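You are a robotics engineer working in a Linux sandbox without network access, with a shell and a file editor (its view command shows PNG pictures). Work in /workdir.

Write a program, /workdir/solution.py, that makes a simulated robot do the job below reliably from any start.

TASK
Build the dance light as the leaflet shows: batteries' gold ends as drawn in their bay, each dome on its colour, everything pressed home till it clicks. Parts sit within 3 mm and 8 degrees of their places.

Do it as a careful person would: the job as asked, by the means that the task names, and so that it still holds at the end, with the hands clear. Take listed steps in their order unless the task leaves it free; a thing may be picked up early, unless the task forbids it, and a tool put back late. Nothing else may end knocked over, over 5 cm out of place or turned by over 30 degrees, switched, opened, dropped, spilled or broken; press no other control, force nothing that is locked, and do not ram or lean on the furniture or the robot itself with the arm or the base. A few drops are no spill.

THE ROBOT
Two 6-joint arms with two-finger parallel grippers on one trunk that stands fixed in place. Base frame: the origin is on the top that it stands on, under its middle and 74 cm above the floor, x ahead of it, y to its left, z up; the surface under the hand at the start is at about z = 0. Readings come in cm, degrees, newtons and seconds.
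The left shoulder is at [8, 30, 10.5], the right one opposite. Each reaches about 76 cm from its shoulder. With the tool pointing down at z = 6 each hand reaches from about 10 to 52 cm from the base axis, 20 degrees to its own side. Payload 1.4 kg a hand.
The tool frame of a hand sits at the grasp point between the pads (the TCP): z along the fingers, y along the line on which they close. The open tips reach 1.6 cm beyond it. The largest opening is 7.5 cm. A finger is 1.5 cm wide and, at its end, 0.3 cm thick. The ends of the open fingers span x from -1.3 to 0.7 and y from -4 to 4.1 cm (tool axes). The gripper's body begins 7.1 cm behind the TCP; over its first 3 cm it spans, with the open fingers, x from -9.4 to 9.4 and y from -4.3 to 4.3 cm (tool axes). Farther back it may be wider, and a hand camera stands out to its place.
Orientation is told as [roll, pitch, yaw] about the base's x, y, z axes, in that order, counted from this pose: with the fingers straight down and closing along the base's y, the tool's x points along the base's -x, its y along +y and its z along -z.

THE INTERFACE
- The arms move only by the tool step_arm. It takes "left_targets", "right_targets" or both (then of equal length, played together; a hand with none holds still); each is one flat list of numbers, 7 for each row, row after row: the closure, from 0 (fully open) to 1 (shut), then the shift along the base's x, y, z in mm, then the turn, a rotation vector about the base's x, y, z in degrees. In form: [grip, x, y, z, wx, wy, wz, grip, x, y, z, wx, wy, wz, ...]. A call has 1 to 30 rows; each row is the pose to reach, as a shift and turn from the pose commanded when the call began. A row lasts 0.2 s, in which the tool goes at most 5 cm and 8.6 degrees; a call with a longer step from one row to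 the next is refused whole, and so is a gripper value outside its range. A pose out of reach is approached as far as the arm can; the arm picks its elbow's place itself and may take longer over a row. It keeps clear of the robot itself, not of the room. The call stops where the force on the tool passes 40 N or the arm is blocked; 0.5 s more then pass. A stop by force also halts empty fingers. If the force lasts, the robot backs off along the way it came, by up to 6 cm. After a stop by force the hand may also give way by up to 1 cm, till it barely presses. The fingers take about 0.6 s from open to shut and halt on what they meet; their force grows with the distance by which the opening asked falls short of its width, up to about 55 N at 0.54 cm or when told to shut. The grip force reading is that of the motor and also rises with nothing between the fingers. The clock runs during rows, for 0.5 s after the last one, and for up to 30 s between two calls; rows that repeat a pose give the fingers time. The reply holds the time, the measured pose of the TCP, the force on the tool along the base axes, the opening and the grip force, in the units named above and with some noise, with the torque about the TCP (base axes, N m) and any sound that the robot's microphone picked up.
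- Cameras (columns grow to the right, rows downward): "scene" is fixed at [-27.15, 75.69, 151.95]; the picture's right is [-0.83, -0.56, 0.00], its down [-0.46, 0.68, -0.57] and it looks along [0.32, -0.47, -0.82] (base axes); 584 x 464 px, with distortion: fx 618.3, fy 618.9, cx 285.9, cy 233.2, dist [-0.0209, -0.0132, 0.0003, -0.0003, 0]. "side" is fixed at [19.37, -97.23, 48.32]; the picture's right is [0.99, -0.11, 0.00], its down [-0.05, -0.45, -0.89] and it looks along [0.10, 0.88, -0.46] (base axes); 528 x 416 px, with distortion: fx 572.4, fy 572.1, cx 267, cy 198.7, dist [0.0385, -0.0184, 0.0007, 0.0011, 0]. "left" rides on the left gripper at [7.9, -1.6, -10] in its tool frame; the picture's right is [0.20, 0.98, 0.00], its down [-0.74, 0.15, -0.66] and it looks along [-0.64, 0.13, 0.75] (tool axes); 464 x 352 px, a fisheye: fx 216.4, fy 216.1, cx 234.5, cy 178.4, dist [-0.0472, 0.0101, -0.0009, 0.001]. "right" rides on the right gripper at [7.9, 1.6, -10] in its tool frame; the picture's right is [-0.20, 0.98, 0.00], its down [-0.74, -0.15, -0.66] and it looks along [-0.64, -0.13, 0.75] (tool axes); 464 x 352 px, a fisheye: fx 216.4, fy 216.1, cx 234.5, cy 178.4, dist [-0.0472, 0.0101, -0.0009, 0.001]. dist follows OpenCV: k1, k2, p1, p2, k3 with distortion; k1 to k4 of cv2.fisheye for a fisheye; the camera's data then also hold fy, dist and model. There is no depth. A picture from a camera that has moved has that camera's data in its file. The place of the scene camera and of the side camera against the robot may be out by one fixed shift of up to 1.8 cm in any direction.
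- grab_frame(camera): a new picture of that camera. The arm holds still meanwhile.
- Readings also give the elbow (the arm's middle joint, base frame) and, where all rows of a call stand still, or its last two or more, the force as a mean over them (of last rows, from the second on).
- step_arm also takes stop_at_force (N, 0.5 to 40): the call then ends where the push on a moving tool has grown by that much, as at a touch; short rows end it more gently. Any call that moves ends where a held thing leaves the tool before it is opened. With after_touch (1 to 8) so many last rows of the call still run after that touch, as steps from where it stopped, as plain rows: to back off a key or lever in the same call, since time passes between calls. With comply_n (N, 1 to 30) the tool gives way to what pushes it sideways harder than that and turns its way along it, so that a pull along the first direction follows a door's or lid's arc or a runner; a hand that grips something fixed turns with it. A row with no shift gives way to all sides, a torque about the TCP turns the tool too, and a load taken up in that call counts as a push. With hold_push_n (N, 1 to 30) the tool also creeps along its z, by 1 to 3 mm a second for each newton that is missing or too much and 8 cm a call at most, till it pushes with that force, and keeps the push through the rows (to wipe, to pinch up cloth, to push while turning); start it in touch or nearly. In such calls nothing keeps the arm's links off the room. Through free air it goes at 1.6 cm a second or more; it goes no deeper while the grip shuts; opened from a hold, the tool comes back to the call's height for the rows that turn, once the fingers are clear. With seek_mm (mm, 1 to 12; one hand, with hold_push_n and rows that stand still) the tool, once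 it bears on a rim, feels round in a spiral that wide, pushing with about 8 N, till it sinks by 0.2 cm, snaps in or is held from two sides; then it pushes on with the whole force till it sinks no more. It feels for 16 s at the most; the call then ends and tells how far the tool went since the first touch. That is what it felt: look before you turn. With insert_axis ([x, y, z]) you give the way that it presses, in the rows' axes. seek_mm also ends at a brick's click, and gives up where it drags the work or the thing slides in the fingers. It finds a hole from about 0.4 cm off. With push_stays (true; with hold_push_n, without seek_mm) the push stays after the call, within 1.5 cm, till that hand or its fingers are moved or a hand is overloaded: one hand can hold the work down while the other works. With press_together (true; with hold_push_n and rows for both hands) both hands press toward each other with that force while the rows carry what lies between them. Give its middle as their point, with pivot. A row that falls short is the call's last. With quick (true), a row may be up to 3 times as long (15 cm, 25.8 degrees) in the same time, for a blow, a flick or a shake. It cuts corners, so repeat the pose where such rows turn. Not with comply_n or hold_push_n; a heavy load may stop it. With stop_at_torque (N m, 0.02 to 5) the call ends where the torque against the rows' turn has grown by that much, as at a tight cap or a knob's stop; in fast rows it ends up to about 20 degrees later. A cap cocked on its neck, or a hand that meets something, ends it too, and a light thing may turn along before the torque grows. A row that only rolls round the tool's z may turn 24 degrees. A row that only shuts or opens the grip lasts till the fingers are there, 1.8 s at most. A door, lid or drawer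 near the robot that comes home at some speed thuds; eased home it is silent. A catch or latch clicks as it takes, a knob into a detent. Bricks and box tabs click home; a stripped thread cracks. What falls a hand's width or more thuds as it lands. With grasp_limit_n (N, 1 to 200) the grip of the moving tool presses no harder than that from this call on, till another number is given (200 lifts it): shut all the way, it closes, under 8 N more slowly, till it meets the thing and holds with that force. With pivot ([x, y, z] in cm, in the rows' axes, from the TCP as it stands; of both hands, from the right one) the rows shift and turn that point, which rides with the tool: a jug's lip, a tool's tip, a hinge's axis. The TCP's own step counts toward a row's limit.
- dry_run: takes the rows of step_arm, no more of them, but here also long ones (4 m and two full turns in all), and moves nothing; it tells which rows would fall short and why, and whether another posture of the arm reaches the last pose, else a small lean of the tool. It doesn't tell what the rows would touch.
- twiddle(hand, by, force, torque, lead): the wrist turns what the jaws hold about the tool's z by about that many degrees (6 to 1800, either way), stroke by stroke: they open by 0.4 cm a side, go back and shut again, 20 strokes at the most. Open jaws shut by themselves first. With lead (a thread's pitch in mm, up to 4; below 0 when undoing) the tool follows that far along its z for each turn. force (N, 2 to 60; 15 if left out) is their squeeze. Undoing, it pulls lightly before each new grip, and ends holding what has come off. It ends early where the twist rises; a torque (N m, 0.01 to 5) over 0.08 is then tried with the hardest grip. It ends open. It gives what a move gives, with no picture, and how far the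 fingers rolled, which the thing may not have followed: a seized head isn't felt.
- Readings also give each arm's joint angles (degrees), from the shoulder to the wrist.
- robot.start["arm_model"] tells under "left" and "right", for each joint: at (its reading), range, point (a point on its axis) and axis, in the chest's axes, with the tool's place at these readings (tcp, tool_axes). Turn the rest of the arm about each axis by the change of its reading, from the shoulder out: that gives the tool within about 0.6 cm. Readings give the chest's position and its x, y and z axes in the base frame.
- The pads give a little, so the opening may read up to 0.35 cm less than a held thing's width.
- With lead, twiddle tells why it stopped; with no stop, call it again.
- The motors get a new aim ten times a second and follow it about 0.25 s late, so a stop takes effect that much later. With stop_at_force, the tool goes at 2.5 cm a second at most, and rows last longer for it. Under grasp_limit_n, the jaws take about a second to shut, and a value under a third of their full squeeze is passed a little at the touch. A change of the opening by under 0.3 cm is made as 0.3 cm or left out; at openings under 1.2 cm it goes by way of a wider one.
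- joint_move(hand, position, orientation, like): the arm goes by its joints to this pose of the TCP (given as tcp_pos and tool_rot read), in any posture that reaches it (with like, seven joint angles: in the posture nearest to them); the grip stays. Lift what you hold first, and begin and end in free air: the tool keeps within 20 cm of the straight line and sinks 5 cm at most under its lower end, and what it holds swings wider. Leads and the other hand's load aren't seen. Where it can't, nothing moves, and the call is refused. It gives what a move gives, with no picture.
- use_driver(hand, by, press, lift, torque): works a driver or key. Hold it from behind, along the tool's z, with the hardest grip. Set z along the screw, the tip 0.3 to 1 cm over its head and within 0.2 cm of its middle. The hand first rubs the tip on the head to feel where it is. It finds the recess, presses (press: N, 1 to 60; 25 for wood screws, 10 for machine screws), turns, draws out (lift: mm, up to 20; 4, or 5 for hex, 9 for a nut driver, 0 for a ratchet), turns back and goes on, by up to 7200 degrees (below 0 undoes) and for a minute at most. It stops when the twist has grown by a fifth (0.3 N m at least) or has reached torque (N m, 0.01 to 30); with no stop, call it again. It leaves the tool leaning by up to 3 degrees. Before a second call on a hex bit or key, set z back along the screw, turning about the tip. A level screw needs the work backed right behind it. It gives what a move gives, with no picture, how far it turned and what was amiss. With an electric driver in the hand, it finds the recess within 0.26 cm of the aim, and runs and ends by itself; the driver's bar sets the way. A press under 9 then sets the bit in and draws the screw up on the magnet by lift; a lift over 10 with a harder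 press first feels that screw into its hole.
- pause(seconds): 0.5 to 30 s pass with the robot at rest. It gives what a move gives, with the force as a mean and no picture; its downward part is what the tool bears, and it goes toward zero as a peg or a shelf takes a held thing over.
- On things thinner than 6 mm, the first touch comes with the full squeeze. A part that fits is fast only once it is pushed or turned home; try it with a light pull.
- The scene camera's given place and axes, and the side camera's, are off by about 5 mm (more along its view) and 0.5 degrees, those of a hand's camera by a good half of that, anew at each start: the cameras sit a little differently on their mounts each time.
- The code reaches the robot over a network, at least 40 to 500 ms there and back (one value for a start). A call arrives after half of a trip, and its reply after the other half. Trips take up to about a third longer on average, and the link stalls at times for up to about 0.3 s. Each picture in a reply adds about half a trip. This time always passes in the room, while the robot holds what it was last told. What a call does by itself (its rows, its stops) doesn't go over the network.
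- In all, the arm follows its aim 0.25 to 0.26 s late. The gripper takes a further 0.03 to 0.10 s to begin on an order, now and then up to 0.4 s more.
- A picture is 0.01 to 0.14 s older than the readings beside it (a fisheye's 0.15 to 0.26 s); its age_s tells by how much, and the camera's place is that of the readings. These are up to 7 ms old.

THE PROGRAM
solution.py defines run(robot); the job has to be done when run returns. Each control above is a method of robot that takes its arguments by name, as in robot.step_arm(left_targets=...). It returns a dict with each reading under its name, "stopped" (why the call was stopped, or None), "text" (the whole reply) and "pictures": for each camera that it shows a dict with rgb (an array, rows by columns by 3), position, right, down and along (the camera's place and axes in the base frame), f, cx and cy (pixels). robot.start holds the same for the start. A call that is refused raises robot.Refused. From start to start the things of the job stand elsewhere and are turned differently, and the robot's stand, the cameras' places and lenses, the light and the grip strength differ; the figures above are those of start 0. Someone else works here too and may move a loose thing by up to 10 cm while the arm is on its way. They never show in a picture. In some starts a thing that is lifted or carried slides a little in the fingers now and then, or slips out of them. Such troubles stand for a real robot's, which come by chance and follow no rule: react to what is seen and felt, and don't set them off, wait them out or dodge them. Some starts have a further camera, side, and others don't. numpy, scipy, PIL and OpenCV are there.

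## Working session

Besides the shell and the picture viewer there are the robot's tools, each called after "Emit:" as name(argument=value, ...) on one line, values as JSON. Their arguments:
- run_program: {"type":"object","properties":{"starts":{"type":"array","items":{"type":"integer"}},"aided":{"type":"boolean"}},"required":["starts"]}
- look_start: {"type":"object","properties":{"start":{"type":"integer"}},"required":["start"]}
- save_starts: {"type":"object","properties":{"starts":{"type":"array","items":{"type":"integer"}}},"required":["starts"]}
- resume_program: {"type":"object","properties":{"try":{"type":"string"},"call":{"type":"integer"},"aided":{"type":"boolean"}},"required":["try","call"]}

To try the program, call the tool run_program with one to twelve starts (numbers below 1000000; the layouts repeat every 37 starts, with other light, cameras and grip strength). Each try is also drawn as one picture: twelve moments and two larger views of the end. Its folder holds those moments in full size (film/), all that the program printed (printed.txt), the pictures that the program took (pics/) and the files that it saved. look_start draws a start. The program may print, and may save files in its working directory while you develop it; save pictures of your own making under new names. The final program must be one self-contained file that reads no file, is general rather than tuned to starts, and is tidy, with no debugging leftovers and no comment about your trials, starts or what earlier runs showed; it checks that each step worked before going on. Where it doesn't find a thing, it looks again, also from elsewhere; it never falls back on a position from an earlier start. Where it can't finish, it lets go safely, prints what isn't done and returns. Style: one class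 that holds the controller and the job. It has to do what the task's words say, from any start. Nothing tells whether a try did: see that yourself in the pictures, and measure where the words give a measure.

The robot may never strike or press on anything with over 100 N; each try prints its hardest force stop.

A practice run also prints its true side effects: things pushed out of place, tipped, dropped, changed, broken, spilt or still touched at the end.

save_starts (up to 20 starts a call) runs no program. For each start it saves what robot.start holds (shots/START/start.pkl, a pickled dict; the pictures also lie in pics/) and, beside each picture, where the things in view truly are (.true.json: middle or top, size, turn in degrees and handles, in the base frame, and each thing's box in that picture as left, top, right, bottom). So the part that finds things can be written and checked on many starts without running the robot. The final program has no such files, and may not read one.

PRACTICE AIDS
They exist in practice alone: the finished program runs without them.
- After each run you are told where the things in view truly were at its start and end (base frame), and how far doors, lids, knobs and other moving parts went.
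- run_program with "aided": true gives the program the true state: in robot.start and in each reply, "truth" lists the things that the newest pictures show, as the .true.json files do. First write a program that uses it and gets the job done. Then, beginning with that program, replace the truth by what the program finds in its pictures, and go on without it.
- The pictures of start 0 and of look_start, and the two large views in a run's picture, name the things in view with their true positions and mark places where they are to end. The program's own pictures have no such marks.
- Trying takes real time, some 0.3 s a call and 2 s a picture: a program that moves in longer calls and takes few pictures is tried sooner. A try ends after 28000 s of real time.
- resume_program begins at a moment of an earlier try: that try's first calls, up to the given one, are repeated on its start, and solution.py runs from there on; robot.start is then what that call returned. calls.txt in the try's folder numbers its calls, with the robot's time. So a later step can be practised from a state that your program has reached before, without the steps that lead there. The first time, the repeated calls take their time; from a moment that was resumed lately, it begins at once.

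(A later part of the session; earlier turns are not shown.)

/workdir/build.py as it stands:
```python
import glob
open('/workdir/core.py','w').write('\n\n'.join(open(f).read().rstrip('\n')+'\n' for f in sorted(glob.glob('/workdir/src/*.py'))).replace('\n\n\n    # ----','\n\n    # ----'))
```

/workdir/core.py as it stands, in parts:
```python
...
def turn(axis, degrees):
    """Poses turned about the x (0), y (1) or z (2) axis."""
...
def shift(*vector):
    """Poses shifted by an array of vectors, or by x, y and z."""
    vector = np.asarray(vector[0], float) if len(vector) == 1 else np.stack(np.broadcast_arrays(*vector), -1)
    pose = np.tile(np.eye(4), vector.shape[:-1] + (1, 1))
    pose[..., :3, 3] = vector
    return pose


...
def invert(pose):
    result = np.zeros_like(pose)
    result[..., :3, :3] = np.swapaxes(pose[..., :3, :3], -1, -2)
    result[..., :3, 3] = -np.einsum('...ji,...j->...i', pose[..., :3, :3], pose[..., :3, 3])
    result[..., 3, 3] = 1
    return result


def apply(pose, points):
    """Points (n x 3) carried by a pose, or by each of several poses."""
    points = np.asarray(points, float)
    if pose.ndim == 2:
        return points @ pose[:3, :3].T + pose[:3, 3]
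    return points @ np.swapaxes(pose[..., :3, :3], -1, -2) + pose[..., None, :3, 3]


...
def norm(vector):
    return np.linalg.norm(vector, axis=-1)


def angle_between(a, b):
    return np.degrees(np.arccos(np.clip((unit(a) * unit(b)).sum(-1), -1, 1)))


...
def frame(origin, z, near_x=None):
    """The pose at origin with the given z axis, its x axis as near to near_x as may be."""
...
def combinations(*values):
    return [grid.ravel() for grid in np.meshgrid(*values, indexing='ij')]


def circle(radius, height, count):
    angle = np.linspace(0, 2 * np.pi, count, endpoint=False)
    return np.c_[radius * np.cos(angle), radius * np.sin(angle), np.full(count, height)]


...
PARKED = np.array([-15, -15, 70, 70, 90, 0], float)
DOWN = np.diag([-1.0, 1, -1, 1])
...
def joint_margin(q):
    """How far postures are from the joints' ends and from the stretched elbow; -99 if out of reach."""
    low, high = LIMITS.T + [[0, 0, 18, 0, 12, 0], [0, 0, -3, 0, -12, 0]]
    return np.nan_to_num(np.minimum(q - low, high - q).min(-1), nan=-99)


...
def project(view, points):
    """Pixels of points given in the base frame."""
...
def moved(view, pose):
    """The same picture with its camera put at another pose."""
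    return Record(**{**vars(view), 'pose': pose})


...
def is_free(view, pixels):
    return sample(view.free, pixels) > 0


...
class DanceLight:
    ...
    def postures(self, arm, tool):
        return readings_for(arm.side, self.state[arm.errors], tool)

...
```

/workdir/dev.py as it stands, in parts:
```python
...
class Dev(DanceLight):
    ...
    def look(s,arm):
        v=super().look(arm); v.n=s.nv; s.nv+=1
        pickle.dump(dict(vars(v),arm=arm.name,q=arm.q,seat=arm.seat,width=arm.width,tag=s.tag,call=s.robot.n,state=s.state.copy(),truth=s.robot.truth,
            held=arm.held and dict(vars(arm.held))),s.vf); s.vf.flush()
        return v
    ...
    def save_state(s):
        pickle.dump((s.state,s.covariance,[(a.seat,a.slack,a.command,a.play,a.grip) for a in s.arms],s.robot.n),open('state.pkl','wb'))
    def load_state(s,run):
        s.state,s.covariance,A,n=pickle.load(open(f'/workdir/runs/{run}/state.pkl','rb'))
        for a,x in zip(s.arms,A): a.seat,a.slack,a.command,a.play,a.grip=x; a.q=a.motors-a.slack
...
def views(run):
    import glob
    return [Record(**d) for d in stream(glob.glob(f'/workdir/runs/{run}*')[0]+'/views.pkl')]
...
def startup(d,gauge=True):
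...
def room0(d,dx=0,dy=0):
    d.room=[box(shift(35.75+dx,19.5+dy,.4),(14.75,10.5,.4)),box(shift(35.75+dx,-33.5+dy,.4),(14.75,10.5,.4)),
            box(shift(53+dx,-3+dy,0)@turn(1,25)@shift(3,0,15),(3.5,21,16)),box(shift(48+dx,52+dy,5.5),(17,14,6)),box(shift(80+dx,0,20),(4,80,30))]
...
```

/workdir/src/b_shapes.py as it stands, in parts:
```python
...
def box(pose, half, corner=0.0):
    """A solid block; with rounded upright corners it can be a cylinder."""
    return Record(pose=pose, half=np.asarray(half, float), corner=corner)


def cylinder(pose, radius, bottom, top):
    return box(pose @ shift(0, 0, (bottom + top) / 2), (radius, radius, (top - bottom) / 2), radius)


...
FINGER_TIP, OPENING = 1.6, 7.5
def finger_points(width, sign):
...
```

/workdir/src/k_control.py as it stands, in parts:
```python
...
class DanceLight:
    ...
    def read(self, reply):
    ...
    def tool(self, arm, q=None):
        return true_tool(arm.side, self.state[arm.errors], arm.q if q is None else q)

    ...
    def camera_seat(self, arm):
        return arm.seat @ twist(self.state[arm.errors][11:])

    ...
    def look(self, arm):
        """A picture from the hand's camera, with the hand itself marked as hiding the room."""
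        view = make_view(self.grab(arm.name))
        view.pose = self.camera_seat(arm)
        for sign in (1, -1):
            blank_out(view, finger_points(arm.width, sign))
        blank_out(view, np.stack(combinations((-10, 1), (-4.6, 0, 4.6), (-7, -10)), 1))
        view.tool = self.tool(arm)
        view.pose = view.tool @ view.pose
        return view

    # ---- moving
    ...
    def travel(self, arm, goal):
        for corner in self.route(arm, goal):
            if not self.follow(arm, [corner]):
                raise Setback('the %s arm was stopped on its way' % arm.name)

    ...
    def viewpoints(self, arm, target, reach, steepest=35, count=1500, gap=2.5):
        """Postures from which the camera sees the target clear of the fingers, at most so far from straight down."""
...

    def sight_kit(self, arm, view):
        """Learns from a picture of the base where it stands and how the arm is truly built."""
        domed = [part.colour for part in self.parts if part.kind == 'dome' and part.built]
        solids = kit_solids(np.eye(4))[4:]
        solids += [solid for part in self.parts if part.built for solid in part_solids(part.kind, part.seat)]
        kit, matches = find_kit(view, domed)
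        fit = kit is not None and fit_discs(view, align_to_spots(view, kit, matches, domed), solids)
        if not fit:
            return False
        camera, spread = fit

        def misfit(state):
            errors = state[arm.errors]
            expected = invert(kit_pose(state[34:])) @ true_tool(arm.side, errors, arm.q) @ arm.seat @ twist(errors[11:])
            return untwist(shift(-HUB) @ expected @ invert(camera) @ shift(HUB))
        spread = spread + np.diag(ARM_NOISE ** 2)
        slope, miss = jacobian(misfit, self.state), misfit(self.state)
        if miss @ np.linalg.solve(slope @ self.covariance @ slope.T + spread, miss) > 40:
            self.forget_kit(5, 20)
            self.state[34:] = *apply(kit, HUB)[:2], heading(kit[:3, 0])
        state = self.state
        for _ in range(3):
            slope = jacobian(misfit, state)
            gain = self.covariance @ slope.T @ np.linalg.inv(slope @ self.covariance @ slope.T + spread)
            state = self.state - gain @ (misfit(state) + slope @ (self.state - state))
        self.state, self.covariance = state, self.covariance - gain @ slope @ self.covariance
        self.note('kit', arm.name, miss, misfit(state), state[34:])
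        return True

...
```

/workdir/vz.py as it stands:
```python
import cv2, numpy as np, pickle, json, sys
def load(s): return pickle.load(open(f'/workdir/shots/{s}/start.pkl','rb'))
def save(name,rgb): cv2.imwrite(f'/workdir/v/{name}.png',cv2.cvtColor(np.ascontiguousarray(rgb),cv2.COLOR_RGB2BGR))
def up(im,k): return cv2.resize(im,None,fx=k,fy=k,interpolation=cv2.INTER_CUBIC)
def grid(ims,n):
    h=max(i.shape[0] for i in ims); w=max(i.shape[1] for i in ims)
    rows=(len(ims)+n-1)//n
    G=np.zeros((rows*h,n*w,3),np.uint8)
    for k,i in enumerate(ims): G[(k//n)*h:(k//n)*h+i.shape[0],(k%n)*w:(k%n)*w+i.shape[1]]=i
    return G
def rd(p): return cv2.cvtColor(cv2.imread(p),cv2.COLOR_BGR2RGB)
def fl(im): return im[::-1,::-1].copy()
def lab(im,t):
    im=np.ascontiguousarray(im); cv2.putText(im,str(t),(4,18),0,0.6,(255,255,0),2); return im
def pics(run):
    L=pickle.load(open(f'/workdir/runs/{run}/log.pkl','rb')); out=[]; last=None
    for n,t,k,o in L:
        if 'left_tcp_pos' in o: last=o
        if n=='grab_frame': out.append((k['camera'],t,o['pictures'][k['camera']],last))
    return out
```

View /workdir/v/a.png

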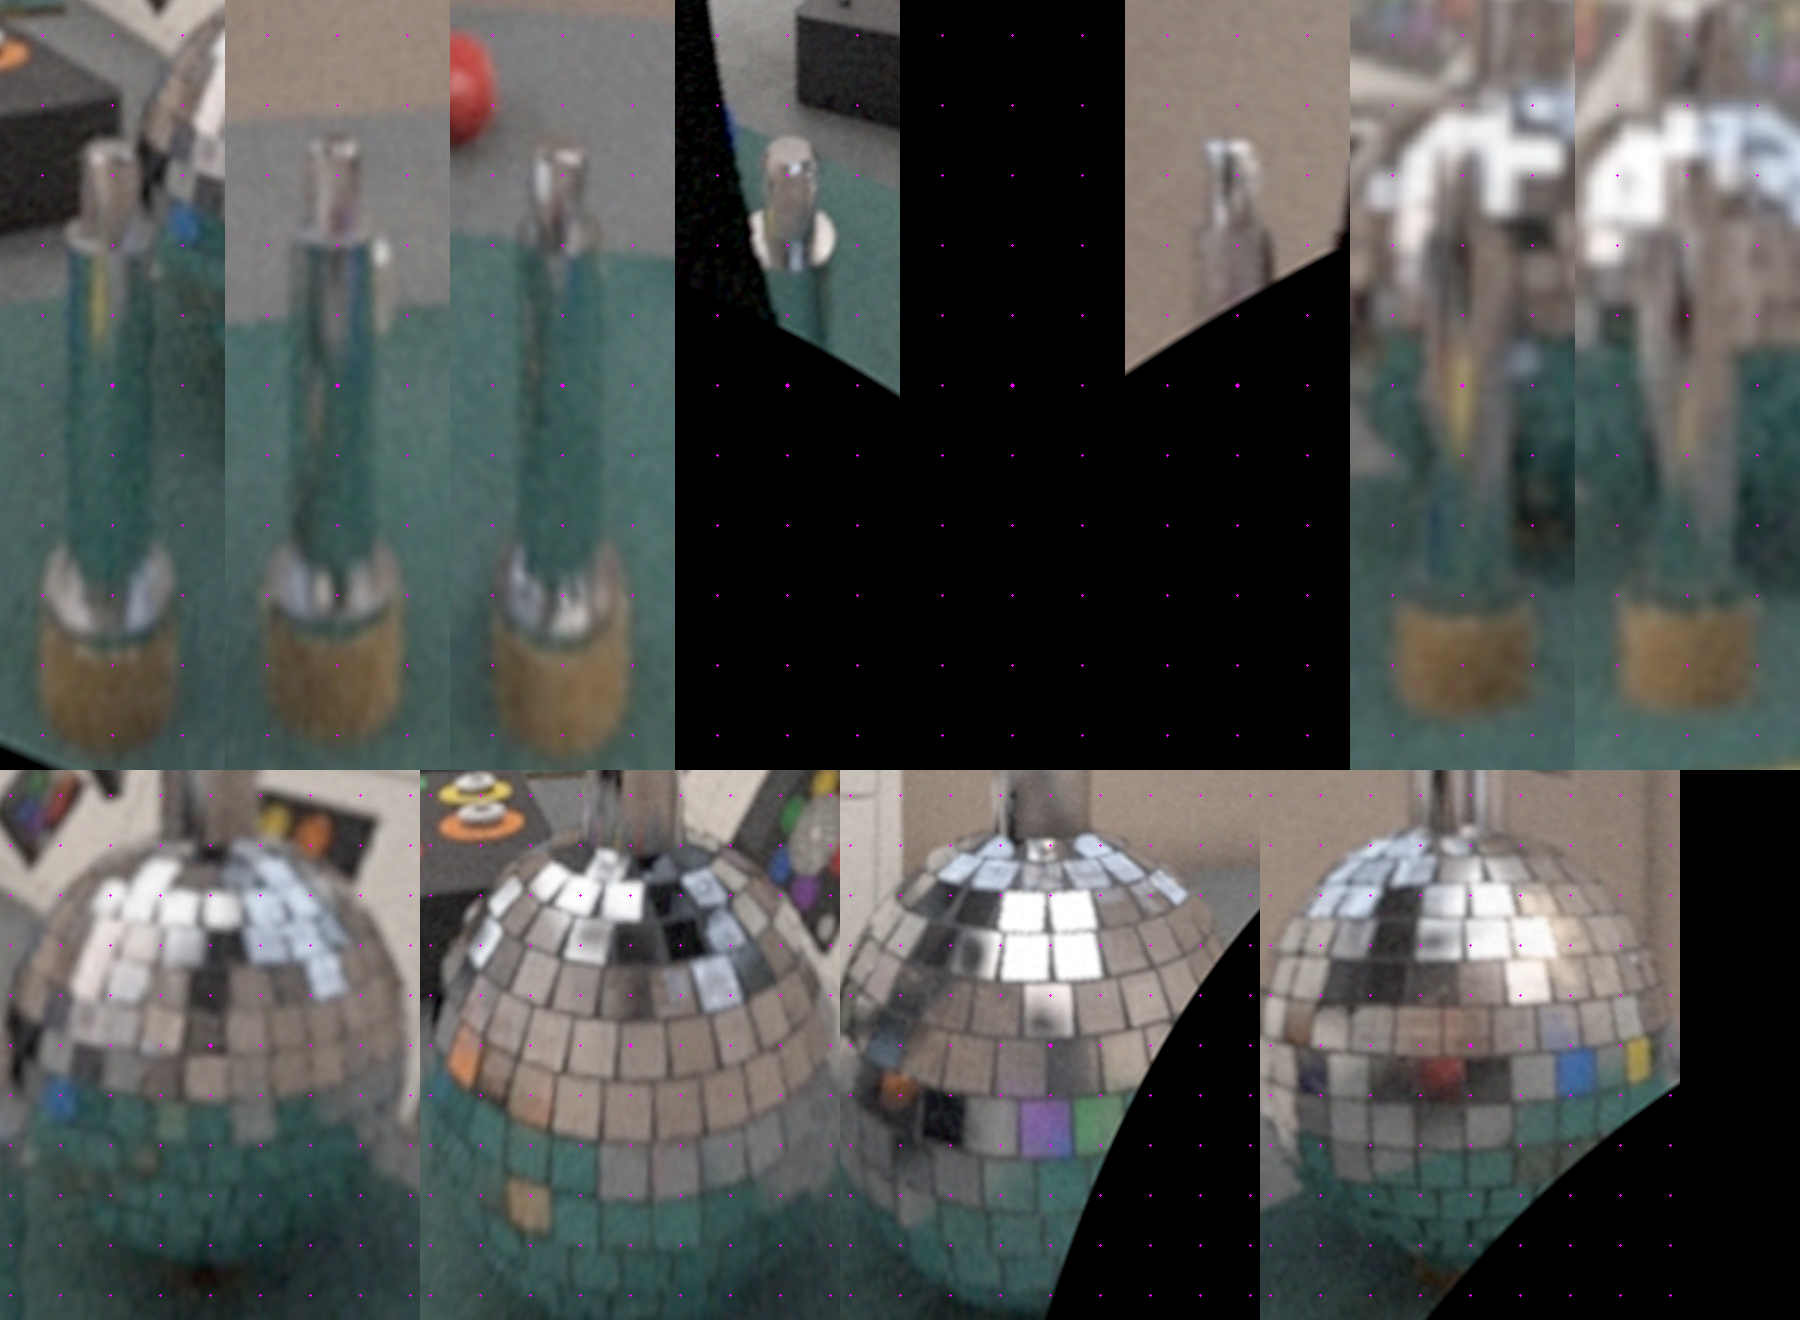

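```bash
cd /workdir
cat >> src/b_shapes.py <<'EOF'


def arc(radius, middle, tall, first, last, count):
    angle = np.radians(np.linspace(first, last, count))
    return list(zip(radius * np.cos(angle), middle + tall * np.sin(angle)))


# Each kind of part: its profile (radius, height), the cylinders that enclose it (radius, bottom, top),
# its width between the fingers, the heights at which it may be held, and how far the hand may lean from its axis.
KINDS = {
    'battery': Record(profile=[(1.3, -2.5), (1.3, 0), (1.3, 2.5)], blocks=[(1.3, -2.5, 2.5)],
                      width=2.6, holds=(0,), leans=(60, 120)),
    'cover': Record(width=1.0, holds=(1.1,), leans=(0, 35)),
    'bulb': Record(profile=[(0.27, -0.6), (0.27, 0), (0.7, 0)] + arc(0.7, 1.2, 0.7, 0, 90, 6),
                   blocks=[(0.3, -0.6, 0), (0.7, 0, 1.8)], width=1.4, holds=(0.8,), leans=(0, 110)),
    'dome': Record(profile=[(1.4, 0)] + arc(1.4, 2.1, 1.3, 0, 90, 7), blocks=[(1.4, 0, 2.7), (1.05, 2.7, 3.4)],
                   width=2.8, holds=(1.6,), leans=(0, 110)),
    'knob': Record(profile=[(1.0, 0), (1.0, 1.8)], blocks=[(1.0, 0, 1.8)], width=2.0, holds=(1.1,), leans=(0, 110)),
    'spindle': Record(profile=[(0.35, -1.0), (0.35, 0), (0.9, 0), (0.9, 0.15), (0.6, 0.15), (0.6, 2.6), (0.6, 5.1),
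                               (0.38, 5.1), (0.38, 6.35)],
                      blocks=[(0.9, 0, 0.2), (0.6, -1.0, 6.35)], width=1.2, holds=(3.0, 4.0), leans=(0, 110)),
    'ball': Record(profile=[(0.8, -4.1)] + arc(3.75, 0, 3.75, -75, 75, 9) + [(1.0, 5.7)],
                   blocks=[(3.75, -1.4, 1.4), (3.2, -2.6, 2.6), (2.3, -3.3, 3.3), (1.0, -4.1, 5.7)],
                   width=2.0, holds=(4.9,), leans=(0, 105)),
}
PLATE, FIN = np.array([3.2, 5.7, 0.15]), np.array([0.5, 1.8, 0.75])


def part_solids(kind, pose):
    if kind == 'cover':
        return [box(pose @ shift(0, 0, PLATE[2]), PLATE), box(pose @ shift(0, 0, 2 * PLATE[2] + FIN[2]), FIN)]
    return [cylinder(pose, *block) for block in KINDS[kind].blocks]


def skin(kind, count):
    """Points all over a part, in its own axes."""
    if kind == 'cover':
        return np.stack(combinations(PLATE[0] * np.linspace(-1, 1, 3), PLATE[1] * np.linspace(-1, 1, 5), [0]), 1)
    return np.vstack([circle(radius, height, count) for radius, height in KINDS[kind].profile])


def grasps(kind):
    """Ways to hold a part: how far the hand leans from its axis, how deep the fingers reach, and the tool's pose."""
    low, high = KINDS[kind].leans
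    leans = np.arange(-120, 121, 5 if kind in ('bulb', 'dome') else 10)
    lean, depth, height = combinations(leans[(abs(leans) >= low) & (abs(leans) <= high)], (0.3, 0.45, 0.7), KINDS[kind].holds)
    tools = shift(0, 0, height) @ turn(1, lean) @ DOWN @ shift(0, 0, depth - FINGER_TIP)
    return lean, depth, turn(2, 90) @ tools if kind == 'cover' else tools


def spins(kind, step=10):
    """The turns about its axis that leave a part as it was."""
    return turn(2, np.arange(0, 360, 180 if kind == 'cover' else step))
EOF
cat > src/m_plan.py <<'EOF'
    # ---- planning

    def place_of(self, part):
        return self.kit @ part.seat if part.built else part.pose

    def rate(self, arm, part, tools, width, rise):
        """How good each pose of the tool is for taking or leaving a part; -inf where it won't do."""
        shape, tools = tools.shape[:-2], tools.reshape(-1, 4, 4)
        q = self.postures(arm, tools)
        margin = np.minimum(joint_margin(q), joint_margin(self.postures(arm, shift(0, 0, rise) @ tools)))
        score = np.full(len(tools), -np.inf)
        able = np.flatnonzero((margin > 2) & (tools[:, 2, 2] < 0.35))
        if len(able):
            gap = self.gap(arm, q[able], width, ignore=[part], load=False)
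            fingers = apply(tools[able], np.vstack([finger_points(width, 1), finger_points(width, -1)]))
            ease = np.minimum(gap, 0.5) * 6 + np.minimum(gap, 1.5) + np.minimum(margin[able], 15) / 8
            score[able] = np.where(gap > 0.12, ease, -np.inf)
        return score.reshape(shape)

    def plan(self, arm, part, pose, goal):
        """The best way for an arm to carry a part from a pose to a goal in one grasp, or None."""
        kind = KINDS[part.kind]
        lean, depth, holds = grasps(part.kind)
        takes = pose @ spins(part.kind) @ holds[:, None]
        taking = self.rate(arm, part, takes, kind.width + 1.2, 3)
        taking -= 8 * np.abs(takes[..., 2, 1])
        usable = np.isfinite(taking.max(1))
        leaves = goal @ spins(part.kind) @ holds[usable, None]
        leaving = self.rate(arm, part, leaves, kind.width + 0.7, 3)
        if not np.isfinite(leaving).any():
            return None
        total = taking[usable].max(1) + leaving.max(1) + 6 * depth[usable] + takes[usable, 0, 2, 2] * 0 - np.abs(lean[usable]) / 100
        best = total.argmax()
        return Record(arm=arm, score=total[best], lean=lean[usable][best], depth=depth[usable][best],
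                      take=takes[usable][best, taking[usable][best].argmax()], leave=leaves[best, leaving[best].argmax()])
EOF
cat >> dev.py <<'EOF'
def truth_parts(d,T=None):
    """parts from the truth (start 0 has the three unlisted ones added)"""
    T=T or json.load(open('/workdir/shots/0/pics/000_scene.true.json'))['things']; P=[]
    for t in T:
        n=t['name']; c=np.array(t['centre'],float); y=t['yaw']
        if 'base' in n: continue
        kind='cover' if 'cover' in n else 'battery' if 'battery' in n else 'bulb' if 'bulb' in n else 'dome' if 'dome' in n else 'knob' if 'wheel' in n else n
        if kind=='battery': pose=frame(c,turn(2,y)[:3,1])
        elif kind=='cover': pose=shift(c-[0,0,.9])@turn(2,y)
        else: pose=frame(c,Z if t['tilt']<45 else turn(2,y)[:3,0])@shift(0,0,{'bulb':-.65,'dome':-1.7,'knob':-.9}[kind])
        P.append(Record(kind=kind,colour=n.split()[0] if kind=='dome' else None,pose=pose,built=False,seat=None,grasp=None))
    for kind,c in (('knob',(35.75,-44.1,.8)),('spindle',(38.1,-34.12,2.0)),('ball',(44.57,-29.1,5.3))):
        P.append(Record(kind=kind,colour=None,pose=shift(c),built=False,seat=None,grasp=None))
    return P
def overlay(v,parts,k=3):
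    im=cv2.resize(v.rgb,None,fx=k,fy=k,interpolation=cv2.INTER_CUBIC)
    for kind,pose in parts:
        for u in project(v,apply(pose,skin(kind,24))): cv2.circle(im,tuple(int(x) for x in np.round((u+.5)*k-.5)),1,(255,0,255),-1)
    return im
import json
EOF
python3 build.py && cat > t6.py <<'EOF'
from dev import *
import vz
P=truth_parts(None); V=views('010')+views('009')[16:]
ims=[]
for p in P:
    c=apply(p.pose,[0,0,.8 if p.kind!='battery' else 0])
    ok=[v for v in V if is_free(v,project(v,c[None]))[0]]
    v=min(ok,key=lambda v:norm(v.pose[:3,3]-c)*(1+angle_between(v.pose[:3,3]-c,Z)/90)); u=project(v,c)
    h=80 if p.kind in('ball','cover','spindle') else 40
    im=overlay(v,[(p.kind,p.pose)],240//(2*h)*1 if h==40 else 3); k=3
    im=cv2.getRectSubPix(im,(2*h*k,2*h*k),tuple(u*k)); ims.append(cv2.resize(im,(240,240),interpolation=cv2.INTER_AREA))
vz.save('a',vz.grid(ims,6))
EOF
python3 t6.py
```

```text
(no output)
```

View /workdir/v/a.png

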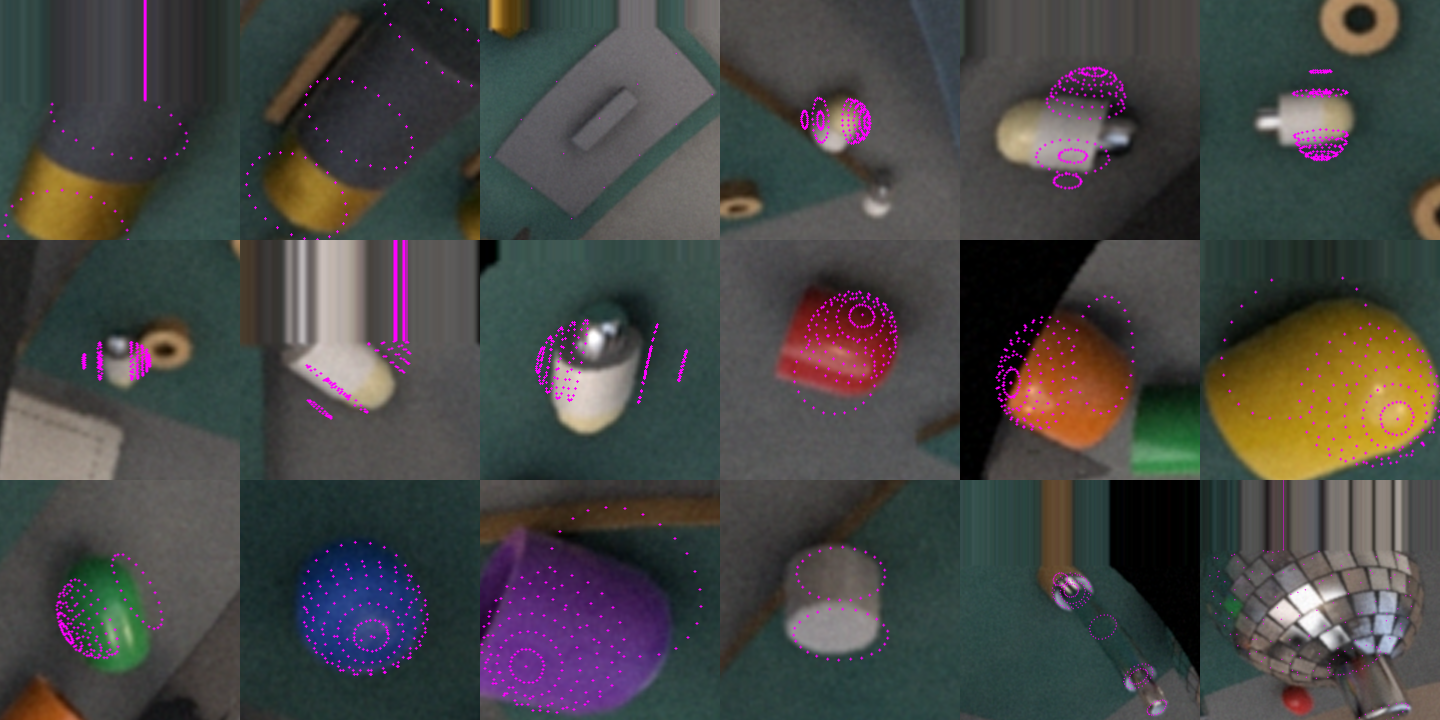

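```bash
cd /workdir
python3 - <<'EOF'
import json
for s in range(37):
    T=json.load(open(f'/workdir/shots/{s}/pics/000_scene.true.json'))['things']; o=[]
    for t in T:
        n=t['name']; c=t['centre']
        if 'base' in n: o.append('B%d,%d,%d'%(c[0],c[1],t['yaw']))
        elif n=='battery' and (abs(t['yaw']+90)>3 or abs(c[2]-2.1)>.11): o.append(f"bat{c}{t['yaw']:.0f}")
        elif 'cover' in n and (abs(t['yaw']+90)>3 or t['tilt']>1): o.append(f"cov{c}{t['yaw']:.0f}t{t['tilt']}")
        elif ('bulb' in n or 'dome' in n) and abs(t['tilt']-90)>4: o.append(f"{n.split()[-1]}t{t['tilt']}")
        elif 'dome' in n and c[0]<13: o.append(f'near{c[:2]}')
    print(s,' '.join(o))
EOF
python3 - <<'EOF'
s=open('/workdir/src/k_control.py').read()
s=s.replace('''    def sight_kit(self''','''    def survey(self, arm, spots, reach=32, most=8):
        """Takes pictures till each of the spots on the table has been seen twice from near and above."""
        targets = spots[self.random.integers(0, len(spots), 30)]
        choices = np.vstack([self.viewpoints(arm, target, reach, 40, 60) for target in targets])
        cameras = self.tool(arm, choices) @ self.camera_seat(arm)
        away = cameras[:, None, :3, 3] - spots
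        worth = np.clip(2.2 - norm(away) / reach, 0, 1) * np.clip((60 - angle_between(away, Z)) / 25, 0, 1)
        worth *= is_free(arm.lens, project(moved(arm.lens, np.eye(4)), apply(invert(cameras), spots)))
        wanted, chosen = np.full(len(spots), 1.8), []
        while len(choices) and len(chosen) < most:
            gain = np.minimum(worth, wanted).dot(wanted)
            if gain.max() < 0.04 * len(spots):
                break
            chosen.append(choices[gain.argmax()])
            wanted = np.maximum(wanted - worth[gain.argmax()], 0)
            worth[norm(cameras[:, :3, 3] - cameras[gain.argmax(), :3, 3]) < 0.3 * reach] = 0
        return self.tour(arm, chosen)

    def tour(self, arm, postures):
        """Pictures from all of the postures."""
        views = []
        while postures:
            postures.sort(key=lambda q: np.abs(q - arm.q).max())
            self.travel(arm, postures.pop(0))
            views.append(self.look(arm))
        return views

    def sight_kit(self''')
s=s.replace('''        view.pose = view.tool @ view.pose
        return view''','''        view.pose = view.tool @ view.pose
        arm.lens = view
        return view''')
open('/workdir/src/k_control.py','w').write(s)
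EOF
cat > solution.py <<'EOF'
import sys
sys.path.insert(0,'/workdir')
from dev import *
Dev.note=lambda *a:None
def run(robot):
    d=Dev(robot); d.tag='cal'; startup(d); d.save_state(); print('SAVED',d.robot.n)
    x,y=combinations(np.arange(5,68,3),np.arange(-58,62,3)); S=np.c_[x,y,0*x+1]
    for a in d.arms:
        d.tag='survey'
        s=S[(S[:,1]*a.side>-3)&(norm(S[:,:2]-[6,30*a.side])<63)&(norm(S[:,:2]-[6,30*a.side])>7)]
        print(len(d.survey(a,s))); d.travel(a,PARKED)
EOF
python3 build.py
```

```text
0 B34,-7,-81 domet0
1 B27,4,89
2 B33,3,11 bat[22.8, 23.0, 2.1]-177 domet0
3 B34,15,-170
4 B22,-8,50 bat[22.2, 17.5, 2.1]108 cov[27.3, 29.4, 1.7]-113t0
5 B24,-5,149 bat[26.2, 33.6, 1.3]105 bulbt0 domet114
6 B28,8,-91
7 B34,7,-11
8 B24,3,-73 cov[26.5, 39.1, 1.7]-156t0
9 B31,7,126
10 B24,-8,174 domet69
11 B28,8,-156 cov[21.7, 43.3, 1.7]-103t0 near[11.5, -10.1]
12 B25,2,-100 bat[28.1, 22.8, 2.1]-3
13 B22,0,10 cov[26.8, 38.2, 1.7]-162t0
14 B33,-8,-9
15 B36,-7,113 cov[26.6, 28.2, 1.7]-53t0
16 B29,1,-13 bulbt112 near[12.3, -14.5]
17 B33,2,141
18 B35,12,16
19 B28,2,-49 bat[16.8, 23.0, 2.1]67 bulbt129
20 B31,6,163 bat[23.3, 22.4, 2.1]89 domet69
21 B20,-1,-175 cov[23.1, 35.3, 1.7]-76t0
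22 B25,1,161
23 B24,-9,171 bat[26.7, 34.1, 1.3]-140
24 B27,16,16 cov[28.2, 47.5, 1.7]47t0
25 B28,-7,78 near[11.8, -44.8]
26 B19,9,-177 cov[22.1, 46.5, 1.5]-92t11 bulbt108
27 B20,9,168 bat[22.0, 48.9, 1.3]-18 bulbt62
28 B33,7,-88 bat[21.1, 48.3, 1.3]-118
29 B26,1,-83 bulbt112
30 B31,8,0 bulbt73 domet68
31 B24,3,-137 domet110
32 B35,3,150 bat[28.3, 26.4, 2.1]-42 bat[26.4, 45.2, 1.3]-148
33 B26,15,-90
34 B23,12,-71 near[9.1, -12.3]
35 B31,13,17 domet69
36 B21,4,29
```

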